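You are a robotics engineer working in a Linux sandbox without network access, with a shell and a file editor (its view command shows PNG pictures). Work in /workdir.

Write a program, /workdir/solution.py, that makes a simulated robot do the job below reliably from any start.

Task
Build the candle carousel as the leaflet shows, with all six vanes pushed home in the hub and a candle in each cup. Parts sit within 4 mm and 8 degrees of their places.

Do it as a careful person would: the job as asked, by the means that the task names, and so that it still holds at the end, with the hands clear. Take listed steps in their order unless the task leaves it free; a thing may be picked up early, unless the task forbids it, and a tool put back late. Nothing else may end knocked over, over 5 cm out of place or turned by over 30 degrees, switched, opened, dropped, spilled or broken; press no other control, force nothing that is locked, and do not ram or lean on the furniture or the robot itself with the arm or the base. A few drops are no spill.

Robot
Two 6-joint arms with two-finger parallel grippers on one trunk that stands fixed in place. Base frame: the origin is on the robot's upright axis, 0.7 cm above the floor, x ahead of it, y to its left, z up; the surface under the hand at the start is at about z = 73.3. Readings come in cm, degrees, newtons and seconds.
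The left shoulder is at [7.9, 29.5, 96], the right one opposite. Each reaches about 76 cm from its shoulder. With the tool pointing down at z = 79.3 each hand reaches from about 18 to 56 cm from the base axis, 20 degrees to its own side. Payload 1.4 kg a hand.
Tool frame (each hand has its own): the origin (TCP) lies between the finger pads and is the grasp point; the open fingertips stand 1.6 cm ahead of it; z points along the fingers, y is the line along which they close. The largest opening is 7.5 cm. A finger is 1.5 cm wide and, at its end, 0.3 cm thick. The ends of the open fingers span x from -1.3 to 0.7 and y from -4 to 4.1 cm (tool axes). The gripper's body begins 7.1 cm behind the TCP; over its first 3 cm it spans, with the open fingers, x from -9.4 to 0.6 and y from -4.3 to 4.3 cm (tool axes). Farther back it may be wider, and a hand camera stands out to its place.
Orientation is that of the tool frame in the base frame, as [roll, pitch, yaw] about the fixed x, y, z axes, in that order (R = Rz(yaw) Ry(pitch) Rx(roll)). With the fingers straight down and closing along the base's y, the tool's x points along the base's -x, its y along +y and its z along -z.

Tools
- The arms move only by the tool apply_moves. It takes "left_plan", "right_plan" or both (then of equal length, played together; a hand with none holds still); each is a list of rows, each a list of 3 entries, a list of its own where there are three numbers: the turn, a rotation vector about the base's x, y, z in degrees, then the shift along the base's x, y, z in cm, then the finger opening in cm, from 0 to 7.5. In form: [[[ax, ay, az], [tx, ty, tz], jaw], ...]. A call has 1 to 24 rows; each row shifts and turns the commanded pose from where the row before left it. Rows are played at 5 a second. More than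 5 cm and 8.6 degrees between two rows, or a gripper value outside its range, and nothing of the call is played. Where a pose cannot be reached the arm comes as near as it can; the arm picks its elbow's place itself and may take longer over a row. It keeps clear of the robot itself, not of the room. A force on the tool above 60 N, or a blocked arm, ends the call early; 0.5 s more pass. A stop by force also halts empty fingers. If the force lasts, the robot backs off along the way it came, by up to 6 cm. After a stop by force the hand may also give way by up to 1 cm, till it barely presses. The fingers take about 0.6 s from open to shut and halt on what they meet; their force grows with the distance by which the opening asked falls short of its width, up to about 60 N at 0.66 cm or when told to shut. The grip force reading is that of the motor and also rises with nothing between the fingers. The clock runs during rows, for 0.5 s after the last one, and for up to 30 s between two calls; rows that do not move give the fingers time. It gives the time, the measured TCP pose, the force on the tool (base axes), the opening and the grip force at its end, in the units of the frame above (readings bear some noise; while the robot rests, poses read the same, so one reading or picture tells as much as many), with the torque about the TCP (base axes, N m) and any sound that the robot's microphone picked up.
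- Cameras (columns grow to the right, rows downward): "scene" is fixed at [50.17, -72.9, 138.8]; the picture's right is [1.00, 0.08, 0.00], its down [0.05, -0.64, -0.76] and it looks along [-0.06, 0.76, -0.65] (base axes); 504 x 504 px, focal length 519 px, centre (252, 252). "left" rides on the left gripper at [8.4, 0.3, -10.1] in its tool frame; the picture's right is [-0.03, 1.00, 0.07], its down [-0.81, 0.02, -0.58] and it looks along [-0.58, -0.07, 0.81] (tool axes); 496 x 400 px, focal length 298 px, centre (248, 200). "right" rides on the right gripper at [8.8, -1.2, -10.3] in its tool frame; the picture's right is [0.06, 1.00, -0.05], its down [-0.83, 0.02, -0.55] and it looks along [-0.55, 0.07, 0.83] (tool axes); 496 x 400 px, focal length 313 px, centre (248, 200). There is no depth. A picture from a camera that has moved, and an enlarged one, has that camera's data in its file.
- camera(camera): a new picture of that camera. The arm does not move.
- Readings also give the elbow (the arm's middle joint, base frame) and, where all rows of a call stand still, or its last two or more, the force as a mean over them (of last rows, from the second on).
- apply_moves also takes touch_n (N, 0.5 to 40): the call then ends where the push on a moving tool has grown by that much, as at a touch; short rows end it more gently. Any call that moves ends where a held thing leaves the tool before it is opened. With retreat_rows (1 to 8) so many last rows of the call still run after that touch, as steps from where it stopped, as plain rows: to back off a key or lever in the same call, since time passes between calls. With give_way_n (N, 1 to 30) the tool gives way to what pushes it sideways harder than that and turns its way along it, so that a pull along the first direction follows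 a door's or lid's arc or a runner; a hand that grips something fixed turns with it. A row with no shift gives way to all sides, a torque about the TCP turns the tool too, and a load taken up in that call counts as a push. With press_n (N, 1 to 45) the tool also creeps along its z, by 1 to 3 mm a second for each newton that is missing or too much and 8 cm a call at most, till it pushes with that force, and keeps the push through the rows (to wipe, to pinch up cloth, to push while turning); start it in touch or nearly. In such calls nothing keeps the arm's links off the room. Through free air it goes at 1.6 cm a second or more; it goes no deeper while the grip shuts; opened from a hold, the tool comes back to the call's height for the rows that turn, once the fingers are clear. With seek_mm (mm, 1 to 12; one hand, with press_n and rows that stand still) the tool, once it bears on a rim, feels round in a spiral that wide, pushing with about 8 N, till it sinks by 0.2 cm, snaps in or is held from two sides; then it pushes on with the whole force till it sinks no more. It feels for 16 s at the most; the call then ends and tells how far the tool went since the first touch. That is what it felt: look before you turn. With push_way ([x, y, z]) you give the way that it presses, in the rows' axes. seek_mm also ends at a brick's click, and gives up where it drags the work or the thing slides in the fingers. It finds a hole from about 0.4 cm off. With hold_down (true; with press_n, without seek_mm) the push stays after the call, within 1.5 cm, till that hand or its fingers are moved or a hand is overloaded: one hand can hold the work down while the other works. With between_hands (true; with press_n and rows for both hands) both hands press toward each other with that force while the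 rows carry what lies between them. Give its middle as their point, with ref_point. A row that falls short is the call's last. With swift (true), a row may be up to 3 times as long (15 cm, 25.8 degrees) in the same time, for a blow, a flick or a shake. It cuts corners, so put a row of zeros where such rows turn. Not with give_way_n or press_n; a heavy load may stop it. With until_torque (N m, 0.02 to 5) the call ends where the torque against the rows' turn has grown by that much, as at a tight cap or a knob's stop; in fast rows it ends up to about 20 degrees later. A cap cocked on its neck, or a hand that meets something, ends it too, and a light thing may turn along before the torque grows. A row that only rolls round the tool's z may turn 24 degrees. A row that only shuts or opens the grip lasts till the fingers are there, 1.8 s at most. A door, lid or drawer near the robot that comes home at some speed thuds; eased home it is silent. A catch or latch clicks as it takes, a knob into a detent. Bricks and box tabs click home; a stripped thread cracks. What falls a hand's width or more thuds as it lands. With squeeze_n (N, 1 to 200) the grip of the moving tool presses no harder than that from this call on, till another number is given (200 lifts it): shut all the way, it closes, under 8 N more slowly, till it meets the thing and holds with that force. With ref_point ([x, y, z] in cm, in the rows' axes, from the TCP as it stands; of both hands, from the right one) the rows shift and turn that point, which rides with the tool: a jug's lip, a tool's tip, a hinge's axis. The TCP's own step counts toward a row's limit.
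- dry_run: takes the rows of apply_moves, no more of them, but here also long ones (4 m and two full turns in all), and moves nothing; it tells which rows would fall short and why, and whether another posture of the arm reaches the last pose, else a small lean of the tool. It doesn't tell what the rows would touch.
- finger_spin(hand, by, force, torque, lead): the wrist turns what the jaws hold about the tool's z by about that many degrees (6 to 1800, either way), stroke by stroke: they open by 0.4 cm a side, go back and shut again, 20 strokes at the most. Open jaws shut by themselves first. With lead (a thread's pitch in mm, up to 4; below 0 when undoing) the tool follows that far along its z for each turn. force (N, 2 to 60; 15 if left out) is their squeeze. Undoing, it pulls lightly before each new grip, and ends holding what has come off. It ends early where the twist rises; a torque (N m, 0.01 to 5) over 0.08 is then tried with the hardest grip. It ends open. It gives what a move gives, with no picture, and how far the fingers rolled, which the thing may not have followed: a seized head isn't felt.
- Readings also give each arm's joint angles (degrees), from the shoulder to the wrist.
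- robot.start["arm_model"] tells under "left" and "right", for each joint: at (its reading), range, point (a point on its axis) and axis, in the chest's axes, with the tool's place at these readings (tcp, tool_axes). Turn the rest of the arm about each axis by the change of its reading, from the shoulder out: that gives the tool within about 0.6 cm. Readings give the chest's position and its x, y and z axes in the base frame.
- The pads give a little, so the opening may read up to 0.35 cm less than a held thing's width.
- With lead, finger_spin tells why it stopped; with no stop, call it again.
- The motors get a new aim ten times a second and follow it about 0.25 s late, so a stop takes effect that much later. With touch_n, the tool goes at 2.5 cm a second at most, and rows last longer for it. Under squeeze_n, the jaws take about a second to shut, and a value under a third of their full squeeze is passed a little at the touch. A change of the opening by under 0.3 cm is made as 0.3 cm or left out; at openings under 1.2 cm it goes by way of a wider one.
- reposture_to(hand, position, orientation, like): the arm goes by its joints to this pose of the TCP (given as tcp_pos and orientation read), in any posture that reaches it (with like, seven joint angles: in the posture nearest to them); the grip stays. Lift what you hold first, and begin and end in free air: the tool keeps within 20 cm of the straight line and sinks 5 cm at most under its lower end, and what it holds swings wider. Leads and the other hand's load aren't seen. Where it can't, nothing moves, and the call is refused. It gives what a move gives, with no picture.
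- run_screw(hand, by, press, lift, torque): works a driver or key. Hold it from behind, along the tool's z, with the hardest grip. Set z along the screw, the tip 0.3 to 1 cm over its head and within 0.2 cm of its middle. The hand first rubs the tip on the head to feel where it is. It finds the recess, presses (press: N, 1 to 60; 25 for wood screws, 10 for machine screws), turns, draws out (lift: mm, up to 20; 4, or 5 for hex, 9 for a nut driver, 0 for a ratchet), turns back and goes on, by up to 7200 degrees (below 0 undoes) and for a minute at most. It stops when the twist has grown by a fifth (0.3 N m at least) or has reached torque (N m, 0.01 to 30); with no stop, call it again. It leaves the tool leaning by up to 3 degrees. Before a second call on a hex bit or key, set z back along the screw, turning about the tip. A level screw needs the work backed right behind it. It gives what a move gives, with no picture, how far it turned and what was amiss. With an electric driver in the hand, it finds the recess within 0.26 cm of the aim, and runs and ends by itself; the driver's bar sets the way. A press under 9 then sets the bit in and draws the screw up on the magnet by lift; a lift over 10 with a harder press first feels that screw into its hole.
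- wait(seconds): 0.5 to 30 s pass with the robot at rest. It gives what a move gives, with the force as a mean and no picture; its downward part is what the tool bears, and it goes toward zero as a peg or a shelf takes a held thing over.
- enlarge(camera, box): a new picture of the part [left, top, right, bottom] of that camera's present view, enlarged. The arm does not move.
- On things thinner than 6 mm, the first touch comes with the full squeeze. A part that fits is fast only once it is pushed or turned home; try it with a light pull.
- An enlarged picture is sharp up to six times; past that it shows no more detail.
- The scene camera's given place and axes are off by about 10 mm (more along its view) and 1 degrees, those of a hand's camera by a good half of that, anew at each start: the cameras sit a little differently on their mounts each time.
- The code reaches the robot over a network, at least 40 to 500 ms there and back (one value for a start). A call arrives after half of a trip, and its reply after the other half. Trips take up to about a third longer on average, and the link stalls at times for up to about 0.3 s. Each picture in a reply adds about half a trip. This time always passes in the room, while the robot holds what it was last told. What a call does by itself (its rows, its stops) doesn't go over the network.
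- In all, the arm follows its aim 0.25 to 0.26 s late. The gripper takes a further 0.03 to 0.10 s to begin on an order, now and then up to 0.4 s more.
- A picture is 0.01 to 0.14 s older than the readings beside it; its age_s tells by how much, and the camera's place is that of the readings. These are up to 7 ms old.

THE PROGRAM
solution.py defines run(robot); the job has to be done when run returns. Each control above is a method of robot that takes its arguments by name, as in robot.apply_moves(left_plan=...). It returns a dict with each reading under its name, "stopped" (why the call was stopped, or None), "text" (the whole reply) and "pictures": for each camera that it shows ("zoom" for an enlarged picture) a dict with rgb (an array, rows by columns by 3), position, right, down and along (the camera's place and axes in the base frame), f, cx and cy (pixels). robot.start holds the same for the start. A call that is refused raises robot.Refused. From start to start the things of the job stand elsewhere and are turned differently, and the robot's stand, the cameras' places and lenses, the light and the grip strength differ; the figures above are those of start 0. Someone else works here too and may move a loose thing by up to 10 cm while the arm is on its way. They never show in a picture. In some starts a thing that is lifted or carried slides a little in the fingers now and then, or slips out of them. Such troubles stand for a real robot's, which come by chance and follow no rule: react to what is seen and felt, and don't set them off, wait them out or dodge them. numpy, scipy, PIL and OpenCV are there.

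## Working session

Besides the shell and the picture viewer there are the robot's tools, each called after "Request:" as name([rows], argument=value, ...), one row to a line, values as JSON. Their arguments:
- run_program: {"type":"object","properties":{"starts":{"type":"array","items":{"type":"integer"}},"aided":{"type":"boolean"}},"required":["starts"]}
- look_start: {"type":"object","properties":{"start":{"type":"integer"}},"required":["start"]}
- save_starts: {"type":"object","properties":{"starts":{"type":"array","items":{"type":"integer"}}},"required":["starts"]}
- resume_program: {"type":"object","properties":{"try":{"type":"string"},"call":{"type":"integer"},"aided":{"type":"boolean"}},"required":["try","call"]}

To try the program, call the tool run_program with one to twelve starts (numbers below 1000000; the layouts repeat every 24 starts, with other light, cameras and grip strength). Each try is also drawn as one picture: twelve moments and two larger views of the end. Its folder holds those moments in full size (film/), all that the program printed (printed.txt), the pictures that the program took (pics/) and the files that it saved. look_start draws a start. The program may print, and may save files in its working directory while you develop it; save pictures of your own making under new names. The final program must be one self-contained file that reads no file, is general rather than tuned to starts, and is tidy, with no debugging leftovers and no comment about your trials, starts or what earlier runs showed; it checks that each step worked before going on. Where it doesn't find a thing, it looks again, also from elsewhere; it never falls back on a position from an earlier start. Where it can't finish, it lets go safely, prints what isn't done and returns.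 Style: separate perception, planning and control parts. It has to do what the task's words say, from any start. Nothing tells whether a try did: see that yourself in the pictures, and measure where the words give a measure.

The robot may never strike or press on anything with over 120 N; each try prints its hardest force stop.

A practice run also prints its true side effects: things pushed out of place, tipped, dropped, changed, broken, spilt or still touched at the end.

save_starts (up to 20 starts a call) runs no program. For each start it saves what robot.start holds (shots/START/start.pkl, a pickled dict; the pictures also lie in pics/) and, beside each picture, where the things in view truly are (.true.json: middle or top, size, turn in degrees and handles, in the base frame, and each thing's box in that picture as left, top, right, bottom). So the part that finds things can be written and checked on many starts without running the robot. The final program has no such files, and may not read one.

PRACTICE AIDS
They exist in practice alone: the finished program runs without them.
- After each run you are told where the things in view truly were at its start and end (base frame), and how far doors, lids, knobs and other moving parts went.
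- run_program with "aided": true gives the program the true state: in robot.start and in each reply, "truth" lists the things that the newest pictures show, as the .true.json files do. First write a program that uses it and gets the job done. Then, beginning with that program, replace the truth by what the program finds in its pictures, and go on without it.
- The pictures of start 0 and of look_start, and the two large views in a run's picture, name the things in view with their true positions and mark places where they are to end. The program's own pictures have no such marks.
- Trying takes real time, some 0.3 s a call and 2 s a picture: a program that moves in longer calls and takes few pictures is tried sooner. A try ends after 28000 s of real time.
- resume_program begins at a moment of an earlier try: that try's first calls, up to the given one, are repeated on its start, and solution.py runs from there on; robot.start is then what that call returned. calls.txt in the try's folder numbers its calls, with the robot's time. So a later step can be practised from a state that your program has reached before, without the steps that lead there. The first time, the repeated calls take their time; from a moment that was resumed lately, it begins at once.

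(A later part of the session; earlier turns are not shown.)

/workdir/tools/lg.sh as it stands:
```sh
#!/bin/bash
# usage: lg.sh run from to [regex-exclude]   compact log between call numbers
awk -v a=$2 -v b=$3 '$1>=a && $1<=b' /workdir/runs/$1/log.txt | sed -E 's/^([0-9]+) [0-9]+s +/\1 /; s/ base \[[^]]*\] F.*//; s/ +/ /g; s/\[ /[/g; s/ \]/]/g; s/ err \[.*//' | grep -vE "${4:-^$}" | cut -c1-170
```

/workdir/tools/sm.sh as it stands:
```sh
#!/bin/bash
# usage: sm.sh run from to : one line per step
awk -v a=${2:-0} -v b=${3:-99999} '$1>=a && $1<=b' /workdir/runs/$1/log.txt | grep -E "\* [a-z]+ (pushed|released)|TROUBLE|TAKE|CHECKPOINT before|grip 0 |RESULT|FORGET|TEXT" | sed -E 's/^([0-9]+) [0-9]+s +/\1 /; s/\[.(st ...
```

Request:
run_program(starts=[485,488,600,604,607,611,612,613,615,616,617,619])

```text
start 485: the program ran to its end; ended at 1557 s after 1443 calls; force stops 1, the hardest at 78 N; side effects: fir vane0 is still touched; picture: runs/038_start485/film.png
truly, at the start (base frame, cm): carousel turntable middle [46.9, 18.3, 85.4], turned -168.0 degrees; carousel post middle [49.3, 36.3, 84.4], turned -168.0 degrees; carousel post middle [49.7, 30.4, 84.4], turned -115.0 degrees; carousel bridge middle [30.1, 4.9, 76.4], turned 94.0 degrees; vane hub middle [35.2, 18.2, 78.3], turned 178.0 degrees; carousel vane middle [29.7, -17.2, 76.5], turned -83.0 degrees; carousel vane middle [25.3, -3.4, 75.8], turned 80.0 degrees; carousel vane middle [49.1, -16.6, 76.5], turned 108.0 degrees; carousel vane middle [31.6, -32.0, 76.6], turned -60.0 degrees; carousel vane middle [39.5, -36.2, 76.5], turned -83.0 degrees; carousel vane middle [52.6, -35.9, 77.5], turned -92.0 degrees; carousel candle middle [29.5, 42.0, 77.7], turned 107.0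 degrees; carousel candle middle [52.3, 38.3, 78.6], turned -155.0 degrees; carousel candle middle [27.3, 15.8, 78.6], turned -37.0 degrees; carousel candle middle [53.9, 28.1, 78.6], turned -73.0 degrees; carousel project board middle [41.8, -0.2, 76.2], turned -86.0 degrees
truly, at the end (base frame, cm): carousel turntable middle [44.6, -3.7, 87.5], turned -173.0 degrees; carousel post middle [42.2, 3.0, 84.5], turned -158.0 degrees; carousel post middle [47.2, -10.2, 84.5], turned -114.0 degrees; carousel bridge middle [44.4, -3.8, 92.0], turned 110.0 degrees; vane hub middle [44.1, -4.1, 97.2], turned 90.0 degrees; carousel vane middle [24.0, -52.0, 105.5], turned 130.0 degrees; carousel vane middle [25.2, -3.4, 75.8], turned 82.0 degrees; carousel vane middle [50.0, -18.1, 76.5], turned 102.0 degrees; carousel vane middle [31.5, -32.0, 76.6], turned -62.0 degrees; carousel vane middle [39.5, -36.2, 76.5], turned -83.0 degrees; carousel vane middle [52.6, -36.5, 77.3], turned -92.0 degrees; carousel candle middle [48.9, 3.6, 80.5], turned 88.0 degrees; carousel candle middle [37.6, -0.9, 80.6], turned 159.0 degrees; carousel candle middle [41.1, -10.3, 80.5], turned -99.0 degrees; carousel base middle [45.0, -3.4, 77.5], turned -70.0 degrees; carousel project board middle [41.8, -0.2, 76.2], turned -86.0 degrees
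Setback: there is no way to grasp a candle.
Setback: the hub does not go in.
Setback: the hub does not go in.
Setback: there is no way to grasp a hub.
Setback: the hub does not go in.
Setback: the right arm was stopped on its way.
Setback: the fingers do not get to the hub.
Setback: the fingers do not get to the hub.
Setback: the left arm was stopped on its way.
Setback: there is no way to grasp a hub.
Setback: the left arm was stopped on its way.
Setback: a move can't be made (it would fall short).
Setback: a move can't be made (it would fall short).
Setback: a move can't be made (it would fall short).
Setback: a move can't be made (it would fall short).
Setback: a move can't be made (it would fall short).
Setback: a move can't be made (it would fall short).
Setback: a move can't be made (it would fall short).
Setback: a move can't be made (it would fall short).
Setback: a move can't be made (it would fall short).
Setback: a move can't be made (it would fall short).
Setback: a move can't be made (it would fall short).
['vane', 'vane', 'vane', 'vane', 'vane', 'vane']

start 488: the program ran to its end; ended at 1799 s after 1390 calls; force stops 0; side effects: none; picture: runs/038_start488/film.png
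truly, at the start (base frame, cm): carousel turntable middle [55.9, 17.8, 84.8], turned 150.0 degrees; carousel post middle [55.4, 35.7, 83.8], turned 3.0 degrees; carousel post middle [55.7, 29.9, 83.8], turned 92.0 degrees; carousel bridge middle [32.6, -6.5, 75.6], turned 94.0 degrees; vane hub middle [41.2, 14.1, 77.8], turned 130.0 degrees; carousel vane middle [40.5, -19.0, 77.2], turned -86.0 degrees; carousel vane middle [49.2, -18.4, 77.2], turned -86.0 degrees; carousel vane middle [66.4, -32.6, 75.2], turned -87.0 degrees; carousel vane middle [39.2, -33.2, 76.9], turned -152.0 degrees; carousel vane middle [50.1, -32.4, 77.2], turned -86.0 degrees; carousel vane middle [57.2, -34.8, 76.0], turned 110.0 degrees; carousel candle middle [30.6, 14.5, 77.2], turned -14.0 degrees; carousel candle middle [37.6, 36.1, 78.0], turned 2.0 degrees; carousel candle middle [57.4, 27.1, 78.0], turned 97.0 degrees; carousel candle middle [50.5, 24.3, 78.0], turned -164.0 degrees
truly, at the end (base frame, cm): carousel turntable middle [50.7, 0.1, 86.8], turned -42.0 degrees; carousel post middle [50.3, 7.0, 83.9], turned -28.0 degrees; carousel post middle [51.0, -6.9, 83.9], turned 86.0 degrees; carousel bridge middle [50.7, 0.0, 91.2], turned 93.0 degrees; vane hub middle [50.7, 0.1, 96.4], turned 90.0 degrees; carousel vane middle [56.7, -3.3, 95.1], turned -30.0 degrees; carousel vane middle [56.6, 3.6, 95.1], turned 30.0 degrees; carousel vane middle [50.6, 7.0, 95.1], turned 91.0 degrees; carousel vane middle [50.7, -6.8, 95.1], turned -90.0 degrees; carousel vane middle [44.7, -3.4, 95.1], turned -150.0 degrees; carousel vane middle [44.6, 3.5, 95.1], turned 151.0 degrees; carousel candle middle [56.9, -4.7, 80.0], turned -40.0 degrees; carousel candle middle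 [56.4, 5.3, 80.0], turned -26.0 degrees; carousel candle middle [44.5, 4.7, 80.0], turned -17.0 degrees; carousel candle middle [44.9, -5.2, 80.0], turned -157.0 degrees
built

start 600: the program ran to its end; ended at 1801 s after 1339 calls; force stops 0; side effects: none; picture: runs/038_start600/film.png
truly, at the start (base frame, cm): carousel turntable middle [55.2, 24.5, 83.1], turned -83.0 degrees; carousel post middle [53.4, 41.2, 82.2], turned 11.0 degrees; carousel post middle [53.9, 35.7, 82.2], turned -108.0 degrees; carousel bridge middle [29.2, 27.7, 74.2], turned 99.0 degrees; vane hub middle [36.7, 26.3, 76.4], turned 78.0 degrees; carousel vane middle [32.5, -5.7, 74.0], turned 83.0 degrees; carousel vane middle [40.0, -14.8, 74.7], turned 5.0 degrees; carousel vane middle [57.4, -10.1, 75.9], turned -85.0 degrees; carousel vane middle [40.1, -34.6, 74.4], turned 87.0 degrees; carousel vane middle [50.3, -24.3, 75.9], turned -85.0 degrees; carousel vane middle [61.4, -29.1, 74.7], turned 148.0 degrees; carousel candle middle [48.1, 38.1, 76.7], turned 125.0 degrees; carousel candle middle [42.7, 38.6, 76.7], turned -53.0 degrees; carousel candle middle [29.1, 46.3, 75.8], turned 71.0 degrees; carousel candle middle [44.8, 35.7, 76.7], turned -78.0 degrees; carousel project board middle [47.4, 6.7, 74.5], turned -85.0 degrees
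truly, at the end (base frame, cm): carousel turntable middle [50.1, 7.0, 85.0], turned 68.0 degrees; carousel post middle [49.5, 13.7, 82.3], turned -10.0 degrees; carousel post middle [50.7, 0.4, 82.3], turned -114.0 degrees; carousel bridge middle [50.1, 7.0, 89.3], turned 96.0 degrees; vane hub middle [50.0, 7.0, 94.3], turned 30.0 degrees; carousel vane middle [50.0, 13.7, 93.1], turned 90.0 degrees; carousel vane middle [44.3, 10.4, 93.1], turned 150.0 degrees; carousel vane middle [55.8, 10.4, 93.1], turned 30.0 degrees; carousel vane middle [44.3, 3.7, 93.1], turned -150.0 degrees; carousel vane middle [55.8, 3.7, 93.1], turned -30.0 degrees; carousel vane middle [50.0, 0.4, 93.1], turned -90.0 degrees; carousel candle middle [43.9, 11.3, 78.5], turned 93.0 degrees; carousel candle middle [55.3, 12.4, 78.6], turned -49.0 degrees; carousel candle middle [56.3, 2.8, 78.5], turned -83.0 degrees; carousel candle middle [44.8, 1.8, 78.5], turned -130.0 degrees
Setback: the fingers did not close on the bridge.
built

start 604: the program ran to its end; ended at 2025 s after 1450 calls; force stops 0; side effects: none; picture: runs/038_start604/film.png
truly, at the start (base frame, cm): carousel turntable middle [47.9, 32.4, 83.6], turned 91.0 degrees; carousel post middle [49.1, 49.2, 82.6], turned 50.0 degrees; carousel post middle [49.7, 43.5, 82.6], turned -118.0 degrees; carousel bridge middle [32.6, 15.8, 74.9], turned 91.0 degrees; vane hub middle [38.5, 26.0, 76.7], turned -50.0 degrees; carousel vane middle [31.3, -4.9, 74.9], turned 72.0 degrees; carousel vane middle [45.5, -4.3, 76.2], turned -84.0 degrees; carousel vane middle [57.6, -4.8, 75.5], turned -18.0 degrees; carousel vane middle [38.5, -24.3, 75.0], turned 36.0 degrees; carousel vane middle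 [47.1, -17.9, 76.2], turned -84.0 degrees; carousel vane middle [58.7, -16.0, 75.0], turned 112.0 degrees; carousel candle middle [50.6, 54.3, 77.0], turned 78.0 degrees; carousel candle middle [55.9, 48.2, 76.1], turned 13.0 degrees; carousel candle middle [24.1, 40.1, 76.1], turned 105.0 degrees; carousel candle middle [42.3, 40.5, 77.0], turned -3.0 degrees; carousel project board middle [43.5, 13.7, 74.7], turned -84.0 degrees
truly, at the end (base frame, cm): carousel turntable middle [46.1, 13.4, 85.6], turned -74.0 degrees; carousel post middle [47.0, 6.7, 82.7], turned -36.0 degrees; carousel post middle [45.4, 20.3, 82.7], turned -166.0 degrees; carousel bridge middle [46.2, 13.4, 89.9], turned 97.0 degrees; vane hub middle [46.1, 13.4, 95.0], turned -146.0 degrees; carousel vane middle [46.6, 6.6, 93.9], turned -86.0 degrees; carousel vane middle [51.8, 17.2, 94.0], turned 34.0 degrees; carousel vane middle [52.3, 10.4, 93.9], turned -26.0 degrees; carousel vane middle [40.5, 9.6, 93.9], turned -146.0 degrees; carousel vane middle [45.6, 20.2, 93.8], turned 94.0 degrees; carousel vane middle [40.0, 16.4, 93.9], turned 154.0 degrees; carousel candle middle [40.9, 7.9, 78.9], turned -99.0 degrees; carousel candle middle [39.7, 17.7, 78.9], turned -79.0 degrees; carousel candle middle [51.4, 19.1, 79.0], turned 30.0 degrees; carousel candle middle [52.6, 9.3, 78.9], turned -87.0 degrees
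Setback: the candle is not where it was.
Setback: the vane is not where it was.
built

start 607: the program ran to its end; ended at 1857 s after 1387 calls; force stops 0; side effects: none; picture: runs/038_start607/film.png
truly, at the start (base frame, cm): carousel turntable middle [52.6, 28.6, 84.8], turned 144.0 degrees; carousel post middle [53.9, 47.2, 83.8], turned -117.0 degrees; carousel post middle [54.4, 41.5, 83.8], turned -165.0 degrees; carousel bridge middle [37.0, 40.8, 76.0], turned 90.0 degrees; vane hub middle [41.6, 29.9, 77.8], turned 98.0 degrees; carousel vane middle [40.4, -6.6, 77.4], turned 14.0 degrees; carousel vane middle [54.9, -1.6, 76.1], turned -164.0 degrees; carousel vane middle [66.4, -15.7, 75.4], turned -120.0 degrees; carousel vane middle [42.2, -26.5, 76.2], turned -100.0 degrees; carousel vane middle [49.8, -20.8, 77.3], turned -85.0 degrees; carousel vane middle [58.5, -20.1, 77.3], turned -85.0 degrees; carousel candle middle [42.7, 48.7, 78.1], turned -122.0 degrees; carousel candle middle [45.6, 47.8, 78.1], turned 171.0 degrees; carousel candle middle [41.9, 36.2, 78.1], turned 167.0 degrees; carousel candle middle [36.0, 10.7, 78.1], turned -119.0 degrees
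truly, at the end (base frame, cm): carousel turntable middle [49.9, 11.6, 86.8], turned -103.0 degrees; carousel post middle [49.4, 18.5, 83.9], turned -154.0 degrees; carousel post middle [50.4, 4.7, 83.9], turned -171.0 degrees; carousel bridge middle [49.9, 11.6, 91.3], turned -86.0 degrees; vane hub middle [49.9, 11.6, 96.4], turned -25.0 degrees; carousel vane middle [56.2, 8.7, 95.3], turned -25.0 degrees; carousel vane middle [55.6, 15.6, 95.4], turned 35.0 degrees; carousel vane middle [49.2, 18.5, 95.2], turned 95.0 degrees; carousel vane middle [43.6, 14.5, 95.3], turned 155.0 degrees; carousel vane middle [50.5, 4.7, 95.3], turned -85.0 degrees; carousel vane middle [44.2, 7.6, 95.3], turned -145.0 degrees; carousel candle middle [44.3, 6.2, 80.1], turned -134.0 degrees; carousel candle middle [43.5, 16.1, 80.1], turned 136.0 degrees; carousel candle middle [55.5, 17.1, 80.1], turned 133.0 degrees; carousel candle middle [56.2, 7.1, 80.1], turned -130.0 degrees
Setback: the vane has moved.
built

start 611: the program ran to its end; ended at 1867 s after 1577 calls; force stops 0; side effects: none; picture: runs/038_start611/film.png
truly, at the start (base frame, cm): carousel turntable middle [53.0, 22.1, 84.7], turned -155.0 degrees; carousel post middle [56.8, 34.9, 83.8], turned 125.0 degrees; carousel post middle [57.0, 29.1, 83.8], turned 124.0 degrees; carousel bridge middle [38.3, 4.9, 76.0], turned 85.0 degrees; vane hub middle [45.2, 16.5, 77.8], turned -154.0 degrees; carousel vane middle [34.0, -16.6, 76.0], turned 129.0 degrees; carousel vane middle [48.7, -18.6, 77.2], turned -88.0 degrees; carousel vane middle [59.4, -13.5, 76.6], turned 15.0 degrees; carousel vane middle [37.2, -36.6, 76.0], turned 179.0 degrees; carousel vane middle [39.5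, -25.7, 76.0], turned -4.0 degrees; carousel vane middle [61.2, -32.9, 76.0], turned 31.0 degrees; carousel candle middle [65.2, 17.5, 75.7], turned 105.0 degrees; carousel candle middle [33.1, 41.0, 77.2], turned 60.0 degrees; carousel candle middle [36.0, 33.1, 78.1], turned -71.0 degrees; carousel candle middle [62.2, 24.5, 78.1], turned 40.0 degrees
truly, at the end (base frame, cm): carousel turntable middle [51.1, 0.6, 86.7], turned 29.0 degrees; carousel post middle [50.8, 7.5, 83.8], turned 118.0 degrees; carousel post middle [51.3, -6.3, 83.8], turned 115.0 degrees; carousel bridge middle [51.0, 0.6, 91.1], turned 92.0 degrees; vane hub middle [51.1, 0.5, 96.2], turned 149.0 degrees; carousel vane middle [51.0, -6.3, 95.1], turned -91.0 degrees; carousel vane middle [57.1, 3.9, 95.2], turned 29.0 degrees; carousel vane middle [57.0, -3.0, 95.1], turned -31.0 degrees; carousel vane middle [45.2, 4.0, 95.1], turned 149.0 degrees; carousel vane middle [45.1, -2.8, 95.1], turned -151.0 degrees; carousel vane middle [51.1, 7.4, 95.1], turned 90.0 degrees; carousel candle middle [44.9, 5.4, 80.0], turned 105.0 degrees; carousel candle middle [56.7, 5.8, 80.0], turned 36.0 degrees; carousel candle middle [57.1, -4.2, 80.0], turned -113.0 degrees; carousel candle middle [45.3, -4.6, 80.0], turned -39.0 degrees
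Setback: the fingers do not get to the candle.
Setback: the fingers do not get to the candle.
Setback: the post has moved.
Setback: the vane has moved.
built

start 612: the program ran to its end; ended at 2152 s after 1409 calls; force stops 0; side effects: none; picture: runs/038_start612/film.png
truly, at the start (base frame, cm): carousel turntable middle [50.4, 28.2, 84.1], turned -177.0 degrees; carousel post middle [51.6, 43.3, 83.2], turned 69.0 degrees; carousel post middle [52.1, 37.6, 83.2], turned 136.0 degrees; carousel bridge middle [34.2, 12.9, 75.4], turned 93.0 degrees; vane hub middle [38.6, 26.9, 77.2], turned 104.0 degrees; carousel vane middle [34.4, -12.8, 75.5], turned -45.0 degrees; carousel vane middle [46.6, -11.6, 76.7], turned 99.0 degrees; carousel vane middle [62.7, -9.6, 74.7], turned -85.0 degrees; carousel vane middle [35.2, -24.0, 76.0], turned 172.0 degrees; carousel vane middle [47.9, -25.5, 76.7], turned 78.0 degrees; carousel vane middle [56.1, -23.5, 76.7], turned -85.0 degrees; carousel candle middle [36.8, 41.2, 77.5], turned -9.0 degrees; carousel candle middle [51.7, 47.9, 77.5], turned 86.0 degrees; carousel candle middle [46.1, 47.2, 77.5], turned -66.0 degrees; carousel candle middle [29.5, 17.4, 77.5], turned 155.0 degrees; carousel project board middle [44.9, 7.7, 75.2], turned -85.0 degrees
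truly, at the end (base frame, cm): carousel turntable middle [47.8, 8.0, 86.1], turned -4.0 degrees; carousel post middle [47.2, 14.9, 83.3], turned 55.0 degrees; carousel post middle [48.3, 1.2, 83.3], turned 137.0 degrees; carousel bridge middle [47.7, 8.1, 90.5], turned 94.0 degrees; vane hub middle [47.8, 8.0, 95.6], turned 28.0 degrees; carousel vane middle [47.6, 1.2, 94.5], turned -91.0 degrees; carousel vane middle [53.8, 11.3, 94.6], turned 29.0 degrees; carousel vane middle [41.9, 11.6, 94.5], turned 149.0 degrees; carousel vane middle [47.9, 14.9, 94.5], turned 89.0 degrees; carousel vane middle [53.6, 4.4, 94.5], turned -31.0 degrees; carousel vane middle [41.7, 4.7, 94.5], turned -151.0 degrees; carousel candle middle [54.0, 3.6, 79.4], turned -43.0 degrees; carousel candle middle [41.5, 12.6, 79.4], turned -12.0 degrees; carousel candle middle [42.3, 2.7, 79.4], turned 174.0 degrees; carousel candle middle [53.3, 13.5, 79.4], turned -105.0 degrees
built

start 613: the program ran to its end; ended at 3544 s after 2934 calls; force stops 0; side effects: none; picture: runs/038_start613/film.png
truly, at the start (base frame, cm): carousel turntable middle [47.8, 31.2, 83.6], turned 102.0 degrees; carousel post middle [57.2, 42.4, 82.6], turned -36.0 degrees; carousel post middle [56.6, 36.7, 82.6], turned 165.0 degrees; carousel bridge middle [33.2, 16.1, 74.9], turned 82.0 degrees; vane hub middle [37.3, 32.4, 76.6], turned 113.0 degrees; carousel vane middle [34.3, -7.4, 76.1], turned -93.0 degrees; carousel vane middle [27.8, 4.9, 74.1], turned -83.0 degrees; carousel vane middle [55.1, -6.6, 75.3], turned -4.0 degrees; carousel vane middle [30.6, -24.1, 74.9], turned -66.0 degrees; carousel vane middle [41.2, -23.3, 76.1], turned -96.0 degrees; carousel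 vane middle [49.8, -24.2, 76.1], turned -96.0 degrees; carousel candle middle [51.4, 36.7, 76.9], turned 150.0 degrees; carousel candle middle [32.9, 37.9, 76.9], turned -126.0 degrees; carousel candle middle [51.2, 41.2, 76.9], turned -68.0 degrees; carousel candle middle [32.1, 50.7, 76.0], turned 122.0 degrees; carousel project board middle [44.3, 8.6, 74.7], turned -96.0 degrees
truly, at the end (base frame, cm): carousel turntable middle [50.6, 5.4, 85.5], turned -114.0 degrees; carousel post middle [52.7, 11.5, 82.7], turned -42.0 degrees; carousel post middle [49.6, -1.5, 82.7], turned 145.0 degrees; carousel bridge middle [50.5, 5.6, 88.7], turned 85.0 degrees; vane hub middle [50.5, 6.0, 95.0], turned 56.0 degrees; carousel vane middle [54.3, 11.7, 93.6], turned 56.0 degrees; carousel vane middle [57.3, 5.5, 94.0], turned -4.0 degrees; carousel vane middle [39.6, 34.5, 74.9], turned -19.0 degrees; carousel vane middle [43.6, 6.5, 93.9], turned 176.0 degrees; carousel vane middle [53.5, -0.2, 94.2], turned -64.0 degrees; carousel vane middle [46.6, 0.3, 94.3], turned -124.0 degrees; carousel candle middle [43.8, 1.4, 78.9], turned 89.0 degrees; carousel candle middle [57.5, 8.5, 78.8], turned -162.0 degrees; carousel candle middle [45.8, 11.0, 78.9], turned -99.0 degrees; carousel candle middle [55.5, -1.2, 78.8], turned 72.0 degrees
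Setback: the left arm was stopped on its way.
Setback: there is no way to grasp a vane.
Setback: the fingers do not get to the vane.
Setback: the fingers do not get to the vane.
Setback: the fingers do not get to the vane.
Setback: the fingers do not get to the vane.
Setback: the left arm was stopped on its way.
Setback: the fingers do not get to the vane.
Setback: the fingers do not get to the vane.
Setback: a move can't be made (it would fall short).
Setback: the fingers do not get to the vane.
Setback: the fingers do not get to the vane.
Setback: the fingers do not get to the vane.
Setback: the fingers do not get to the vane.
Setback: the fingers do not get to the vane.
Setback: a move can't be made (it would fall short).
Setback: the fingers do not get to the vane.
Setback: the left arm was stopped on its way.
Setback: a move can't be made (it would fall short).
Setback: the vane has moved.
Setback: the left arm was stopped on its way.
Setback: the vane does not go in.
Setback: the vane does not go in.
Setback: the vane or its seat is not where it should be.
Setback: the vane does not go in.
Setback: the vane or its seat is not where it should be.
Setback: a move can't be made (it would fall short).
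Setback: there is no way to grasp a vane.
Setback: the fingers do not get to the vane.
['vane']

start 615: the program ran to its end; ended at 836 s after 431 calls; force stops 0; side effects: fir post0 is still touched; fir candle2 is still touched; picture: runs/038_start615/film.png
truly, at the start (base frame, cm): carousel turntable middle [50.0, 27.8, 83.9], turned 172.0 degrees; carousel post middle [54.3, 43.5, 82.9], turned 83.0 degrees; carousel post middle [54.1, 37.9, 82.9], turned -88.0 degrees; carousel bridge middle [30.5, 6.4, 75.4], turned -83.0 degrees; vane hub middle [38.6, 33.3, 77.1], turned -152.0 degrees; carousel vane middle [28.3, -9.1, 75.3], turned -34.0 degrees; carousel vane middle [43.3, -12.3, 75.4], turned 51.0 degrees; carousel vane middle [51.6, -9.4, 76.6], turned 95.0 degrees; carousel vane middle [34.2, -21.2, 76.6], turned 88.0 degrees; carousel vane middle [41.7, -28.5, 75.3], turned -79.0 degrees; carousel vane middle [50.9, -21.8, 76.6], turned -92.0 degrees; carousel candle middle [60.9, 50.6, 76.5], turned 92.0 degrees; carousel candle middle [29.6, 48.9, 76.5], turned 156.0 degrees; carousel candle middle [56.5, 41.1, 77.4], turned -104.0 degrees; carousel candle middle [32.3, 45.9, 77.4], turned 6.0 degrees
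truly, at the end (base frame, cm): carousel turntable middle [46.5, 9.9, 85.8], turned 160.0 degrees; carousel post middle [54.6, 43.5, 82.9], turned 77.0 degrees; carousel post middle [54.5, 37.9, 82.9], turned -88.0 degrees; carousel bridge middle [30.8, 6.5, 75.4], turned -84.0 degrees; vane hub middle [38.9, 33.4, 77.1], turned -152.0 degrees; carousel vane middle [28.0, -8.9, 75.2], turned -34.0 degrees; carousel vane middle [43.4, -12.2, 75.4], turned 50.0 degrees; carousel vane middle [51.8, -9.4, 76.6], turned 93.0 degrees; carousel vane middle [34.2, -21.1, 76.6], turned 88.0 degrees; carousel vane middle [41.7, -28.4, 75.3], turned -79.0 degrees; carousel vane middle [51.0, -21.8, 76.6], turned -92.0 degrees; carousel candle middle [40.6, 5.2, 79.2], turned 13.0 degrees; carousel candle middle [52.5, 14.5, 79.2], turned 91.0 degrees; carousel candle middle [55.9, 40.5, 80.7], turned -105.0 degrees; carousel candle middle [52.2, 4.8, 79.2], turned -6.0 degrees; carousel leaflet middle [73.0, 18.3, 87.2], turned -93.0 degrees
Setback: the left arm finds no free way.
Setback: the left arm finds no free way.
Setback: the left arm finds no free way.
Setback: the left arm finds no free way.
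Setback: the left arm finds no free way.
Setback: the left arm finds no free way.
Setback: the left arm finds no free way.
Setback: the left arm finds no free way.
Setback: the left arm finds no free way.
Setback: the left arm finds no free way.
Setback: the left arm finds no free way.
Setback: the left arm finds no free way.
['candle', 'post', 'post', 'bridge', 'hub', 'vane', 'vane', 'vane', 'vane', 'vane', 'vane']

start 616: the program ran to its end; ended at 1487 s after 1345 calls; force stops 0; side effects: none; picture: runs/038_start616/film.png
truly, at the start (base frame, cm): carousel turntable middle [55.1, 20.9, 84.7], turned 164.0 degrees; carousel post middle [56.1, 41.8, 83.7], turned 52.0 degrees; carousel post middle [56.7, 36.0, 83.7], turned 120.0 degrees; carousel bridge middle [33.9, 19.0, 75.8], turned 71.0 degrees; vane hub middle [43.5, 25.1, 77.6], turned -131.0 degrees; carousel vane middle [41.0, -11.2, 77.0], turned -168.0 degrees; carousel vane middle [51.5, -13.1, 77.1], turned -85.0 degrees; carousel vane middle [58.2, -10.4, 76.0], turned -81.0 degrees; carousel vane middle [43.6, -25.7, 77.1], turned -93.0 degrees; carousel vane middle [52.8, -27.2, 77.1], turned -85.0 degrees; carousel vane middle [62.7, -29.5, 75.9], turned -176.0 degrees; carousel candle middle [41.3, 42.8, 77.9], turned -129.0 degrees; carousel candle middle [65.4, 13.5, 77.1], turned -21.0 degrees; carousel candle middle [61.9, 30.2, 77.9], turned 156.0 degrees; carousel candle middle [48.7, 48.4, 77.1], turned 172.0 degrees
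truly, at the end (base frame, cm): carousel turntable middle [52.4, 5.7, 86.8], turned -82.0 degrees; carousel post middle [51.7, 12.7, 83.8], turned 23.0 degrees; carousel post middle [52.9, -1.3, 83.8], turned 107.0 degrees; carousel bridge middle [52.3, 5.7, 91.2], turned 95.0 degrees; vane hub middle [52.4, 5.7, 96.5], turned -135.0 degrees; carousel vane middle [59.2, 4.0, 95.2], turned -15.0 degrees; carousel vane middle [57.3, 10.7, 95.2], turned 45.0 degrees; carousel vane middle [45.6, 7.5, 95.3], turned 166.0 degrees; carousel vane middle [54.3, -1.0, 95.2], turned -74.0 degrees; carousel vane middle [47.5, 0.7, 95.3], turned -134.0 degrees; carousel vane middle [50.5, 12.5, 95.2], turned 106.0 degrees; carousel candle middle [57.9, 11.3, 79.9], turned -177.0 degrees; carousel candle middle [45.9, 10.3, 79.9], turned -68.0 degrees; carousel candle middle [46.7, 0.2, 79.9], turned 102.0 degrees; carousel candle middle [58.8, 1.2, 79.9], turned 170.0 degrees
Setback: the vane has moved.
Setback: the hands find no place to pass the vane.
Setback: there is no way to grasp a vane.
Setback: the vane or its seat is not where it should be.
built

start 617: the program ran to its end; ended at 1634 s after 1435 calls; force stops 0; side effects: none; picture: runs/038_start617/film.png
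truly, at the start (base frame, cm): carousel turntable middle [59.7, 19.7, 84.7], turned -47.0 degrees; carousel post middle [62.5, 36.6, 83.7], turned -90.0 degrees; carousel post middle [62.1, 31.0, 83.7], turned 63.0 degrees; carousel bridge middle [38.6, 2.4, 76.0], turned 67.0 degrees; vane hub middle [46.1, 23.2, 77.8], turned -39.0 degrees; carousel vane middle [33.4, -21.0, 75.3], turned -85.0 degrees; carousel vane middle [49.5, -15.3, 77.3], turned -94.0 degrees; carousel vane middle [58.0, -15.8, 77.3], turned -94.0 degrees; carousel vane middle [38.2, -32.9, 76.0], turned -29.0 degrees; carousel vane middle [48.5, -29.0, 77.3], turned -94.0 degrees; carousel vane middle [57.3, -30.3, 77.3], turned 66.0 degrees; carousel candle middle [38.8, 34.1, 78.1], turned -11.0 degrees; carousel candle middle [37.5, 44.8, 77.2], turned 157.0 degrees; carousel candle middle [60.6, 43.9, 77.2], turned 14.0 degrees; carousel candle middle [40.9, 17.5, 78.1], turned 4.0 degrees; carousel project board middle [50.7, 2.8, 75.8], turned -94.0 degrees
truly, at the end (base frame, cm): carousel turntable middle [53.2, 2.6, 86.6], turned -39.0 degrees; carousel post middle [53.8, 9.4, 83.8], turned -106.0 degrees; carousel post middle [52.7, -4.2, 83.8], turned 42.0 degrees; carousel bridge middle [53.2, 2.6, 91.0], turned 85.0 degrees; vane hub middle [53.2, 2.7, 96.1], turned -91.0 degrees; carousel vane middle [53.3, 9.5, 94.9], turned 89.0 degrees; carousel vane middle [59.2, 6.0, 95.0], turned 29.0 degrees; carousel vane middle [59.1, -0.8, 95.0], turned -31.0 degrees; carousel vane middle [47.4, 6.1, 94.9], turned 149.0 degrees; carousel vane middle [47.3, -0.7, 95.0], turned -150.0 degrees; carousel vane middle [53.2, -4.1, 95.0], turned -91.0 degrees; carousel candle middle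 [47.0, -1.7, 80.0], turned -54.0 degrees; carousel candle middle [59.5, 7.0, 80.0], turned 97.0 degrees; carousel candle middle [47.8, 8.0, 80.0], turned -29.0 degrees; carousel candle middle [58.7, -2.8, 80.0], turned 7.0 degrees
Setback: the candle does not go in.
built

start 619: the program ran to its end; ended at 371 s after 325 calls; force stops 0; side effects: fir foot hangs over the edge; picture: runs/038_start619/film.png
truly, at the start (base frame, cm): carousel turntable middle [49.4, 20.9, 85.1], turned 85.0 degrees; carousel post middle [49.3, 38.3, 84.1], turned -153.0 degrees; carousel post middle [49.6, 32.6, 84.1], turned -142.0 degrees; carousel bridge middle [31.9, 7.7, 76.4], turned 86.0 degrees; vane hub middle [35.9, 23.3, 78.2], turned 53.0 degrees; carousel vane middle [31.1, -12.6, 76.4], turned 117.0 degrees; carousel vane middle [43.0, -15.2, 77.6], turned -87.0 degrees; carousel vane middle [51.6, -14.7, 77.6], turned -87.0 degrees; carousel vane middle [35.1, -32.3, 76.6], turned 10.0 degrees; carousel vane middle [43.9, -29.0, 77.6], turned -87.0 degrees; carousel vane middle [54.6, -31.2, 76.4], turned -10.0 degrees; carousel candle middle [55.7, 38.1, 77.6], turned 74.0 degrees; carousel candle middle [48.7, 43.3, 78.4], turned 52.0 degrees; carousel candle middle [23.8, 42.3, 77.6], turned 92.0 degrees; carousel candle middle [42.4, 41.8, 78.4], turned -127.0 degrees
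truly, at the end (base frame, cm): carousel turntable middle [25.4, -6.9, 87.2], turned 102.0 degrees; carousel post middle [49.3, 38.3, 84.1], turned -153.0 degrees; carousel post middle [49.6, 32.5, 84.1], turned -142.0 degrees; carousel bridge middle [34.8, 5.4, 76.4], turned 82.0 degrees; vane hub middle [35.9, 23.3, 78.2], turned 53.0 degrees; carousel vane middle [32.2, -15.1, 76.6], turned 110.0 degrees; carousel vane middle [43.0, -15.2, 77.6], turned -87.0 degrees; carousel vane middle [51.6, -14.7, 77.6], turned -87.0 degrees; carousel vane middle [35.1, -32.4, 76.6], turned 10.0 degrees; carousel vane middle [43.9, -29.0, 77.6], turned -87.0 degrees; carousel vane middle [54.6, -31.3, 76.4], turned -10.0 degrees; carousel candle middle [55.7, 38.1, 77.6], turned 74.0 degrees; carousel candle middle [48.7, 43.3, 78.4], turned 52.0 degrees; carousel candle middle [23.8, 42.3, 77.6], turned 92.0 degrees; carousel candle middle [34.6, -6.1, 82.1], turned 159.0 degrees
Setback: the candle or its seat is not where it should be.
Setback: there is no way to grasp a turntable.
Setback: the base is not to be seen.
Setback: the base is not to be seen.
Setback: the base is not to be seen.
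Setback: the base is not to be seen.
Setback: the base is not to be seen.
Setback: the base is not to be seen.
Setback: the base is not to be seen.
Setback: the base is not to be seen.
Setback: the base is not to be seen.
Setback: the base is not to be seen.
['turntable', 'candle', 'candle', 'candle', 'candle', 'post', 'post', 'bridge', 'hub', 'vane', 'vane', 'vane', 'vane', 'vane', 'vane']
```

```bash
cd /workdir; tools/sm.sh 038_start619 0 | cut -c1-400; tools/lg.sh 038_start619 120 260 | cut -c1-200 | head -150
```

```text
70 turntable;70 l:turntable [50 21 84.96] t20 y2;g0.47;3N:0.02;9N:0.02;rel [0.01 0.01 0.16];
130 candle;130 l:candle [42 42 77.98] t40 y24;g1.58;182 TROUBLE the candle or its seat is not where it should be ;
194 turntable;203 TROUBLE there is no way to grasp a turntable ;203 FORGET candle [37.7 -8.41 81.71];218 TROUBLE the base is not to be seen ;229 TROUBLE the base is not to be seen ;240 TROUBLE the base is not to be seen ;251 TROUBLE the base is not to be seen ;262 TROUBLE the base is not to be seen ;273 TROUBLE the base is not to be seen ;284 TROUBLE the base is not to be seen ;295 TROUBLE the bas

120 see right base True q0.96 n352 s2 [-0.02 -0.01 0.04 0.15 -0.13 -0.01]
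120 see right turntable True q0.82 n327 s1 [0.02 0.01 -0.04 -0.04 -0.06 -0.06]
120 * turntable pushed 3 [0.02 0.01 0.09] [-0.01 0. 0.02 0.06 -0.08 -0.]
123 see left base True q0.96 n207 s2 [0. 0.15 0.1 -0.2 0.06 0.]
123 see left turntable True q0.90 n287 s0 [0. -0.03 -0.02 0.21 0. -0.05]
124 see right base True q0.96 n351 s3 [0.1 0. 0.09 0.11 -0.06 -0.02]
124 see right turntable True q0.81 n327 s1 [0.01 -0.03 -0.01 -0.1 -0.07 -0.06]
124 * turntable pushed 9 [0.02 0.01 0.15] [-0.01 0. 0.02 0.02 -0.14 0.]
126 grip 2.16 2.2 0.2
128 glide left 1 [43.95 4.65 97.36] q [-34. 33. 63. 65. 1. -8.]
129 see left base True q0.96 n200 s13 [-0.03 -0.31 -0.15 0.4 -0.02 0.07]
129 see left turntable True q0.91 n299 s0 [0. 0.01 0.01 0.06 0.03 -0.06]
130 see right base True q0.95 n356 s3 [-0.13 -0.01 0.02 0.12 -0.03 -0.06]
130 see right turntable True q0.83 n367 s1 [0. 0.04 -0.04 -0.05 0. -0.22]
130 * turntable released [0.01 0.01 0.16] [-0. 0. 0.01 0.07 -0.15 -0.]
130 CHECKPOINT before candle scale 0.9947
130 PLAN 2.5 left relay None 4.9s
130 TAKE left candle [42.93 42.27 77.98] cost 0.4 tilt 40 yaw 24 [0. 0. 3.3] [-0.33 0. 0.56]
134 glide left 3 [42.49 42. 83.77] q [17. 12. 134. -4. 3. -5.]
135 see left candle True q0.98 n99 s4 [0.45 0.34 0.2 0.2 0.32 0.51]
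137 glide left 1 [42.49 42.48 80.59] q [17. 18. 135. -12. 3. -4.]
138 see left candle True q0.97 n98 s0 [-0.03 -0.01 -0.02 -0.23 -0.17 0.06]
138 steer 0 True 0.5->0.5 [-0.15 -0.09 -0.07 -0.04 -0.38 0.13]
140 glide left 1 [42.4 42.43 79.04] q [17. 21. 136. -16. 3. -4.]
140 steer 0 True 0.5->0.5 [-0.07 -0.03 -0.02 0.13 -0.08 -0.18]
141 see left candle True q0.99 n96 s1 [-0.02 -0.04 -0.01 -0.04 0.03 -0.03]
141 steer 0 True 0.6->0.6 [-0.08 -0.04 -0.06 0.12 -0.12 -0.18]
141 * tool grasping [0.08 0.04 0.06 -0.12 0.12 0.18]
142 grip 0 1.58 39.5
144 glide left 1 [42.67 42.51 82.57] q [17. 14. 134. -7. 3. -4.]
145 regain left candle True from 0.99 [0.08 0.01 -0.02 -0.16 -0.93 0.51]
146 see scene base True q0.90 n222 s1 [-0. -0.09 -0.05 -0.01 0.01 -0.05]
150 glide left 2 [52.34 -0.1 84.2] q [-27. 61. 46. 58. -38. 67.]
151 see left base True q0.91 n117 s3 [-0.17 0.08 0.18 0.13 0. 0.28]
151 see left candle True q0.98 n63 s0 [0.02 -0.02 -0.03 1.9 1.4 0.09]
152 see right base True q0.95 n355 s4 [-0.13 0.01 0.09 0.18 0.02 -0.1]
152 see right candle True q1.00 n38 s1 [0.02 0.05 0.1 -0.65 -0.04 -0.05]
154 glide left 1 [52.07 -0.42 82.83] q [-26. 62. 47. 57. -41. 69.]
154 steer 0 True 0.6->0.6 [-0.07 -0.02 -0.03 -0.21 0.47 0.22]
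155 see left base True q0.89 n92 s14 [0.05 0.16 0.05 0.01 -0.01 0.21]
155 see left candle True q0.98 n63 s1 [0. -0.01 0.03 -1.32 -4.72 1.19]
156 see right base True q0.95 n336 s1 [-0.01 -0.01 0.03 0.12 0.03 -0.02]
156 see right candle True q1.00 n42 s1 [0. 0.04 0.03 -0.17 0.33 -0.26]
158 steer 2 True 4.0->0.9 [-0.2 0.07 -0.69 0.94 0.24 3.88]
160 glide left 1 [52.17 -0.54 82.79] q [-26. 62. 47. 56. -41. 68.]
160 * candle at 0.25 [0.2 -0.08 0.7 -0.93 -0.24 -3.88]
161 see left base True q0.92 n90 s4 [0.05 0.03 0.04 0.06 0.08 0.22]
161 see left candle True q0.97 n61 s1 [0. 0.01 0.04 -0.47 0.24 0.01]
162 see right base True q0.95 n337 s1 [-0.01 -0.02 0.02 0.11 0.01 -0.01]
162 see right candle True q1.00 n41 s0 [0.01 0.03 0. 0.21 0.31 -0.15]
164 steer 2 True 1.2->0.8 [-0.22 0.11 -0.71 1.67 -0. 3.04]
166 glide left 1 [51.98 -0.47 82.18] q [-26. 63. 48. 56. -41. 67.]
166 * candle at -0.4 [-0.03 0. 0.1 -1.38 0.63 -3.03]
169 see left base True q0.89 n81 s2 [-0.08 -0.11 -0.13 -0.13 0.28 0.05]
169 see left candle True q1.00 n32 s0 [0.02 -0.01 0.03 -0.36 -0.85 0.33]
170 see right base True q0.93 n331 s1 [-0.07 -0.06 -0.05 0.09 -0.08 0.05]
170 see right candle True q0.74 n26 s14 [0.02 -0.31 -0.36 -0.42 0.72 -0.08]
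170 * candle shaken [-0.11 -0.62 -1.29 -0.19 0.59 0.17]
172 glide left 1 [51.67 0.27 81.23] q [-26. 61. 54. 52. -38. 64.]
177 steer 5 False 5.4->2.0 [0.12 -0.21 0.55 -0.72 -0.18 0.26]
178 regain left base False from 0.17 
178 see left base False q0.20 n88 s8 [-0.03 0.17 0.08 -0.04 -0.17 0.06]
178 regain left candle False from 0.65 
178 see left candle True q0.69 n57 s6 [-0.03 0.03 -0.12 0.64 2.29 -1.12]
179 regain right base False from 0.24 
179 see right base False q0.32 n325 s19 [0.3 0.2 0. -0.32 0.58 -0.17]
179 see right candle True q0.75 n64 s7 [0.25 0.1 0.08 0.33 0.08 0.15]
180 regain left base False from 0.14 
180 see left base False q0.14 n97 s1 [-0.03 0.05 0.02 -0.11 -0.02 -0.08]
182 glide left 1 [51.83 0.36 83.07] q [-26. 60. 51. 55. -38. 66.]
182 TROUBLE the candle or its seat is not where it should be ['step', 'fit_from_above', 'start_in', 'enter', 'observe']
182 CHECKPOINT stock scale 0.9908
183 regain left candle True from 0.14 [-0.25 -2.18 -0.29 3.06 -0.69 14.58]
184 see scene board True q0.90 n219 s0 [-0. -0. -0. -0.01 -0.02 -0.02]
185 regain scene base True from 0.61 [0.08 0.33 0.77 0. -0.04 2.8]
185 see scene base True q0.74 n161 s2 [-0.23 -0. -0.89 0.07 -0.94 -2.63]
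187 glide right 1 [37.12 -13.69 104.78] q [23. 5. 86. 69. 19. -42.]
188 regain right base False from 0.34 
188 see right base False q0.49 n306 s35 [0.1 -0.8 0.43 0.69 2.79 -1.85]
189 regain right base False from 0.34 
190 regain right turntable True from 0.34 [-0.23 -0.31 0.24 -2.2 -9.6 3.34]
190 see right turntable True q0.91 n375 s2 [0.01 0.03 -0.11 0.01 -0.14 -0.1]
191 regain scene base False from 0.68 
191 see scene base True q0.71 n163 s7 [-0.13 -0.03 0.15 0.06 -0.8 -2.26]
191 * turntable inspected [True] [0.23 0.16 9.97] [0. 0. 0. 0. 0. 0.]
192 regain left base False from 0.41 
192 see left base False q0.60 n94 s48 [-0.18 0.78 -0.37 0.04 -0.58 0.79]
192 see left turntable True q0.69 n166 s8 [-0.21 0.02 0.02 -0.65 0.64 2.27]
193 regain right base False from 0.45 
193 see right base False q0.50 n316 s12 [-0.14 -0.34 0.12 0.24 -0.06 -0.42]
193 see right turntable True q0.90 n375 s4 [-0.13 -0.06 -0.12 0.09 -0.15 -0.27]
194 see scene base True q0.74 n161 s1 [-0.01 0. 0.07 0.07 -0.06 -0.11]
194 * turntable reinspected [True, True, True, None] [0.18 0.02 9.7] [0. 0. 0. -0. 0. -0.]
194 CHECKPOINT before turntable scale 0.9903
194 PLAN none
198 glide left 3 [34.35 -4.17 83.28] q [-52. 22. 122. -5. 0. 0.]
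200 glide left 1 [35.58 -5.88 82.5] q [-51. 26. 123. -16. -0. 0.]
201 grip 3.33 3.31 0.0
203 glide left 1 [32.93 -2.74 85.03] q [-52. 15. 130. -11. -0. 0.]
203 TROUBLE there is no way to grasp a turntable ['step', 'fit_from_above', 'fetch']
203 CHECKPOINT stock scale 0.9903
203 FORGET candle [37.7 -8.41 81.71]
204 see scene board True q0.92 n205 s0 [-0. -0. -0.01 -0.02 -0.02 -0.02]
205 regain scene base False from 0.01 
205 see scene base False q0.01 n213 s0 [-0. 0. 0. 0. -0. -0.]
206 regain scene base False from 0.01 
210 glide left 2 [34.23 21.93 105.44] q [-9. -7. 96. 71. -25. 46.]
211 regain left base False from 0.01 
211 see left base False q0.01 n386 s0 [0.01 0. 0. -0. 0.02 -0.01]
212 regain left base False from 0.01 
213 regain left turntable False from 0.01 
213 see left turntable False q0.06 n369 s2 [-0.25 -0.11 -0.02 -0.24 0.41 1.01]
214 regain right base False from 0.01 
214 see right base False q0.01 n361 s0 [-0.14 0.02 0.02 -0.02 -0.22 0.08]
215 regain right base False from 0.01 
216 regain right turntable False from 0.01 
216 see right turntable False q0.04 n386 s0 [0.06 -0.03 -0. -0.17 0.13 0.13]
217 regain scene base False from 0.03 
217 see scene base False q0.03 n298 s0 [-0. 0.04 -0.01 0. 0.02 0.07]
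218 regain scene base False from 0.03 
218 TROUBLE the base is not to be seen ['take_stock', 'inspect']
218 CHECKPOINT stock scale 0.9903
219 see scene board True q0.81 n218 s0 [-0. -0. -0. -0.02 -0.01 -0.01]
220 regain scene base False from 0.02 
220 see scene base False q0.02 n297 s1 [0.04 0.11 -0.03 -0. 0.12 0.38]
221 regain scene base False from 0.02 
222 regain left base False from 0.01 
222 see left base False q0.01 n387 s0 [0.04 -0. -0.02 0.01 0.12 -0.04]
223 regain left base False from 0.01 
224 regain left turntable False from 0.01 
224 see left turntable False q0.05 n361 s4 [-0.48 -0.27 -0.1 -0.52 0.71 1.62]
225 regain right base False from 0.01 
225 see right base False q0.01 n362 s0 [0.12 -0. 0. 0.01 0.17 -0.07]
226 regain right base False from 0.01 
227 regain right turntable False from 0.01 
227 see right turntable False q0.04 n386 s2 [0.33 -0.04 0. -0.11 -0.62 -1.41]
228 regain scene base False from 0.02 
228 see scene base False q0.02 n298 s1 [0.33 0.06 -0.02 -0. 0.1 0.31]
229 regain scene base False from 0.02 
229 TROUBLE the base is not to be seen ['take_stock', 'inspect']
229 CHECKPOINT stock scale 0.9903
230 see scene board True q0.79 n218 s0 [-0. -0. -0. -0.01 -0.01 -0.01]
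231 regain scene base False from 0.02 
231 see scene base False q0.02 n297 s0 [-0.05 0.08 -0.03 -0. 0.14 0.43]
232 regain scene base False from 0.02 
233 regain left base False from 0.01 
233 see left base False q0.01 n389 s0 [-0.04 0. -0. 0.02 0.22 -0.1]
234 regain left base False from 0.01 
235 regain left turntable False from 0.01 
235 see left turntable False q0.06 n381 s6 [-0.68 -0.41 -0.01 -0.85 0.87 1.98]
```

```bash
cd /workdir; ls -l --time-style=full-iso solution.py | cut -c24-; for r in runs/038_start*; do echo $r $(tail -1 $r/log.txt) $(stat -c %y $r/log.txt | cut -c1-19) $(stat -c %y $r/film.png | cut -c1-19); done; for r in runs/034_start*; do echo $r $(tail -1 $r/log.txt); done
```

```text
t 144762 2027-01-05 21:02:09.556269795 +0000 solution.py
runs/038_start485 1443 2616s END cpu 134 wait 2442 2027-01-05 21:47:48 1970-01-01 00:00:00
runs/038_start488 1390 3452s END cpu 133 wait 3293 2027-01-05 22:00:44 1970-01-01 00:00:00
runs/038_start600 1339 3098s END cpu 170 wait 2902 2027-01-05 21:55:53 1970-01-01 00:00:00
runs/038_start604 1450 3798s END cpu 204 wait 3543 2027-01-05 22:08:38 1970-01-01 00:00:00
runs/038_start607 1387 3334s END cpu 208 wait 3074 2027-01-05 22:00:00 1970-01-01 00:00:00
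runs/038_start611 1577 3345s END cpu 208 wait 3106 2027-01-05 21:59:13 1970-01-01 00:00:00
runs/038_start612 1409 3832s END cpu 190 wait 3593 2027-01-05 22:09:13 1970-01-01 00:00:00
runs/038_start613 2934 7426s END cpu 322 wait 7082 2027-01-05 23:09:18 1970-01-01 00:00:00
runs/038_start615 431 2745s END cpu 886 wait 1722 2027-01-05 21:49:12 1970-01-01 00:00:00
runs/038_start616 1345 2735s END cpu 220 wait 2455 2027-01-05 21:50:59 1970-01-01 00:00:00
runs/038_start617 1435 2921s END cpu 140 wait 2751 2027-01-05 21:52:10 1970-01-01 00:00:00
runs/038_start619 325 603s END cpu 110 wait 474 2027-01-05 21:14:34 1970-01-01 00:00:00
runs/034_start240 1501 3301s END cpu 147 wait 3130
runs/034_start244 1404 2953s END cpu 146 wait 2769
runs/034_start247 1586 3677s END cpu 273 wait 3371
runs/034_start251 1605 4784s END cpu 183 wait 4576
runs/034_start252 1257 2814s END cpu 142 wait 2654
runs/034_start253 1439 3138s END cpu 104 wait 3017
runs/034_start254 1354 2915s END cpu 229 wait 2661
runs/034_start255 1969 4777s END cpu 349 wait 4396
runs/034_start256 1588 3931s END cpu 161 wait 3746
runs/034_start257 1307 2836s END cpu 104 wait 2709
runs/034_start258 1392 3156s END cpu 119 wait 3018
runs/034_start259 1455 3488s END cpu 240 wait 3218
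```

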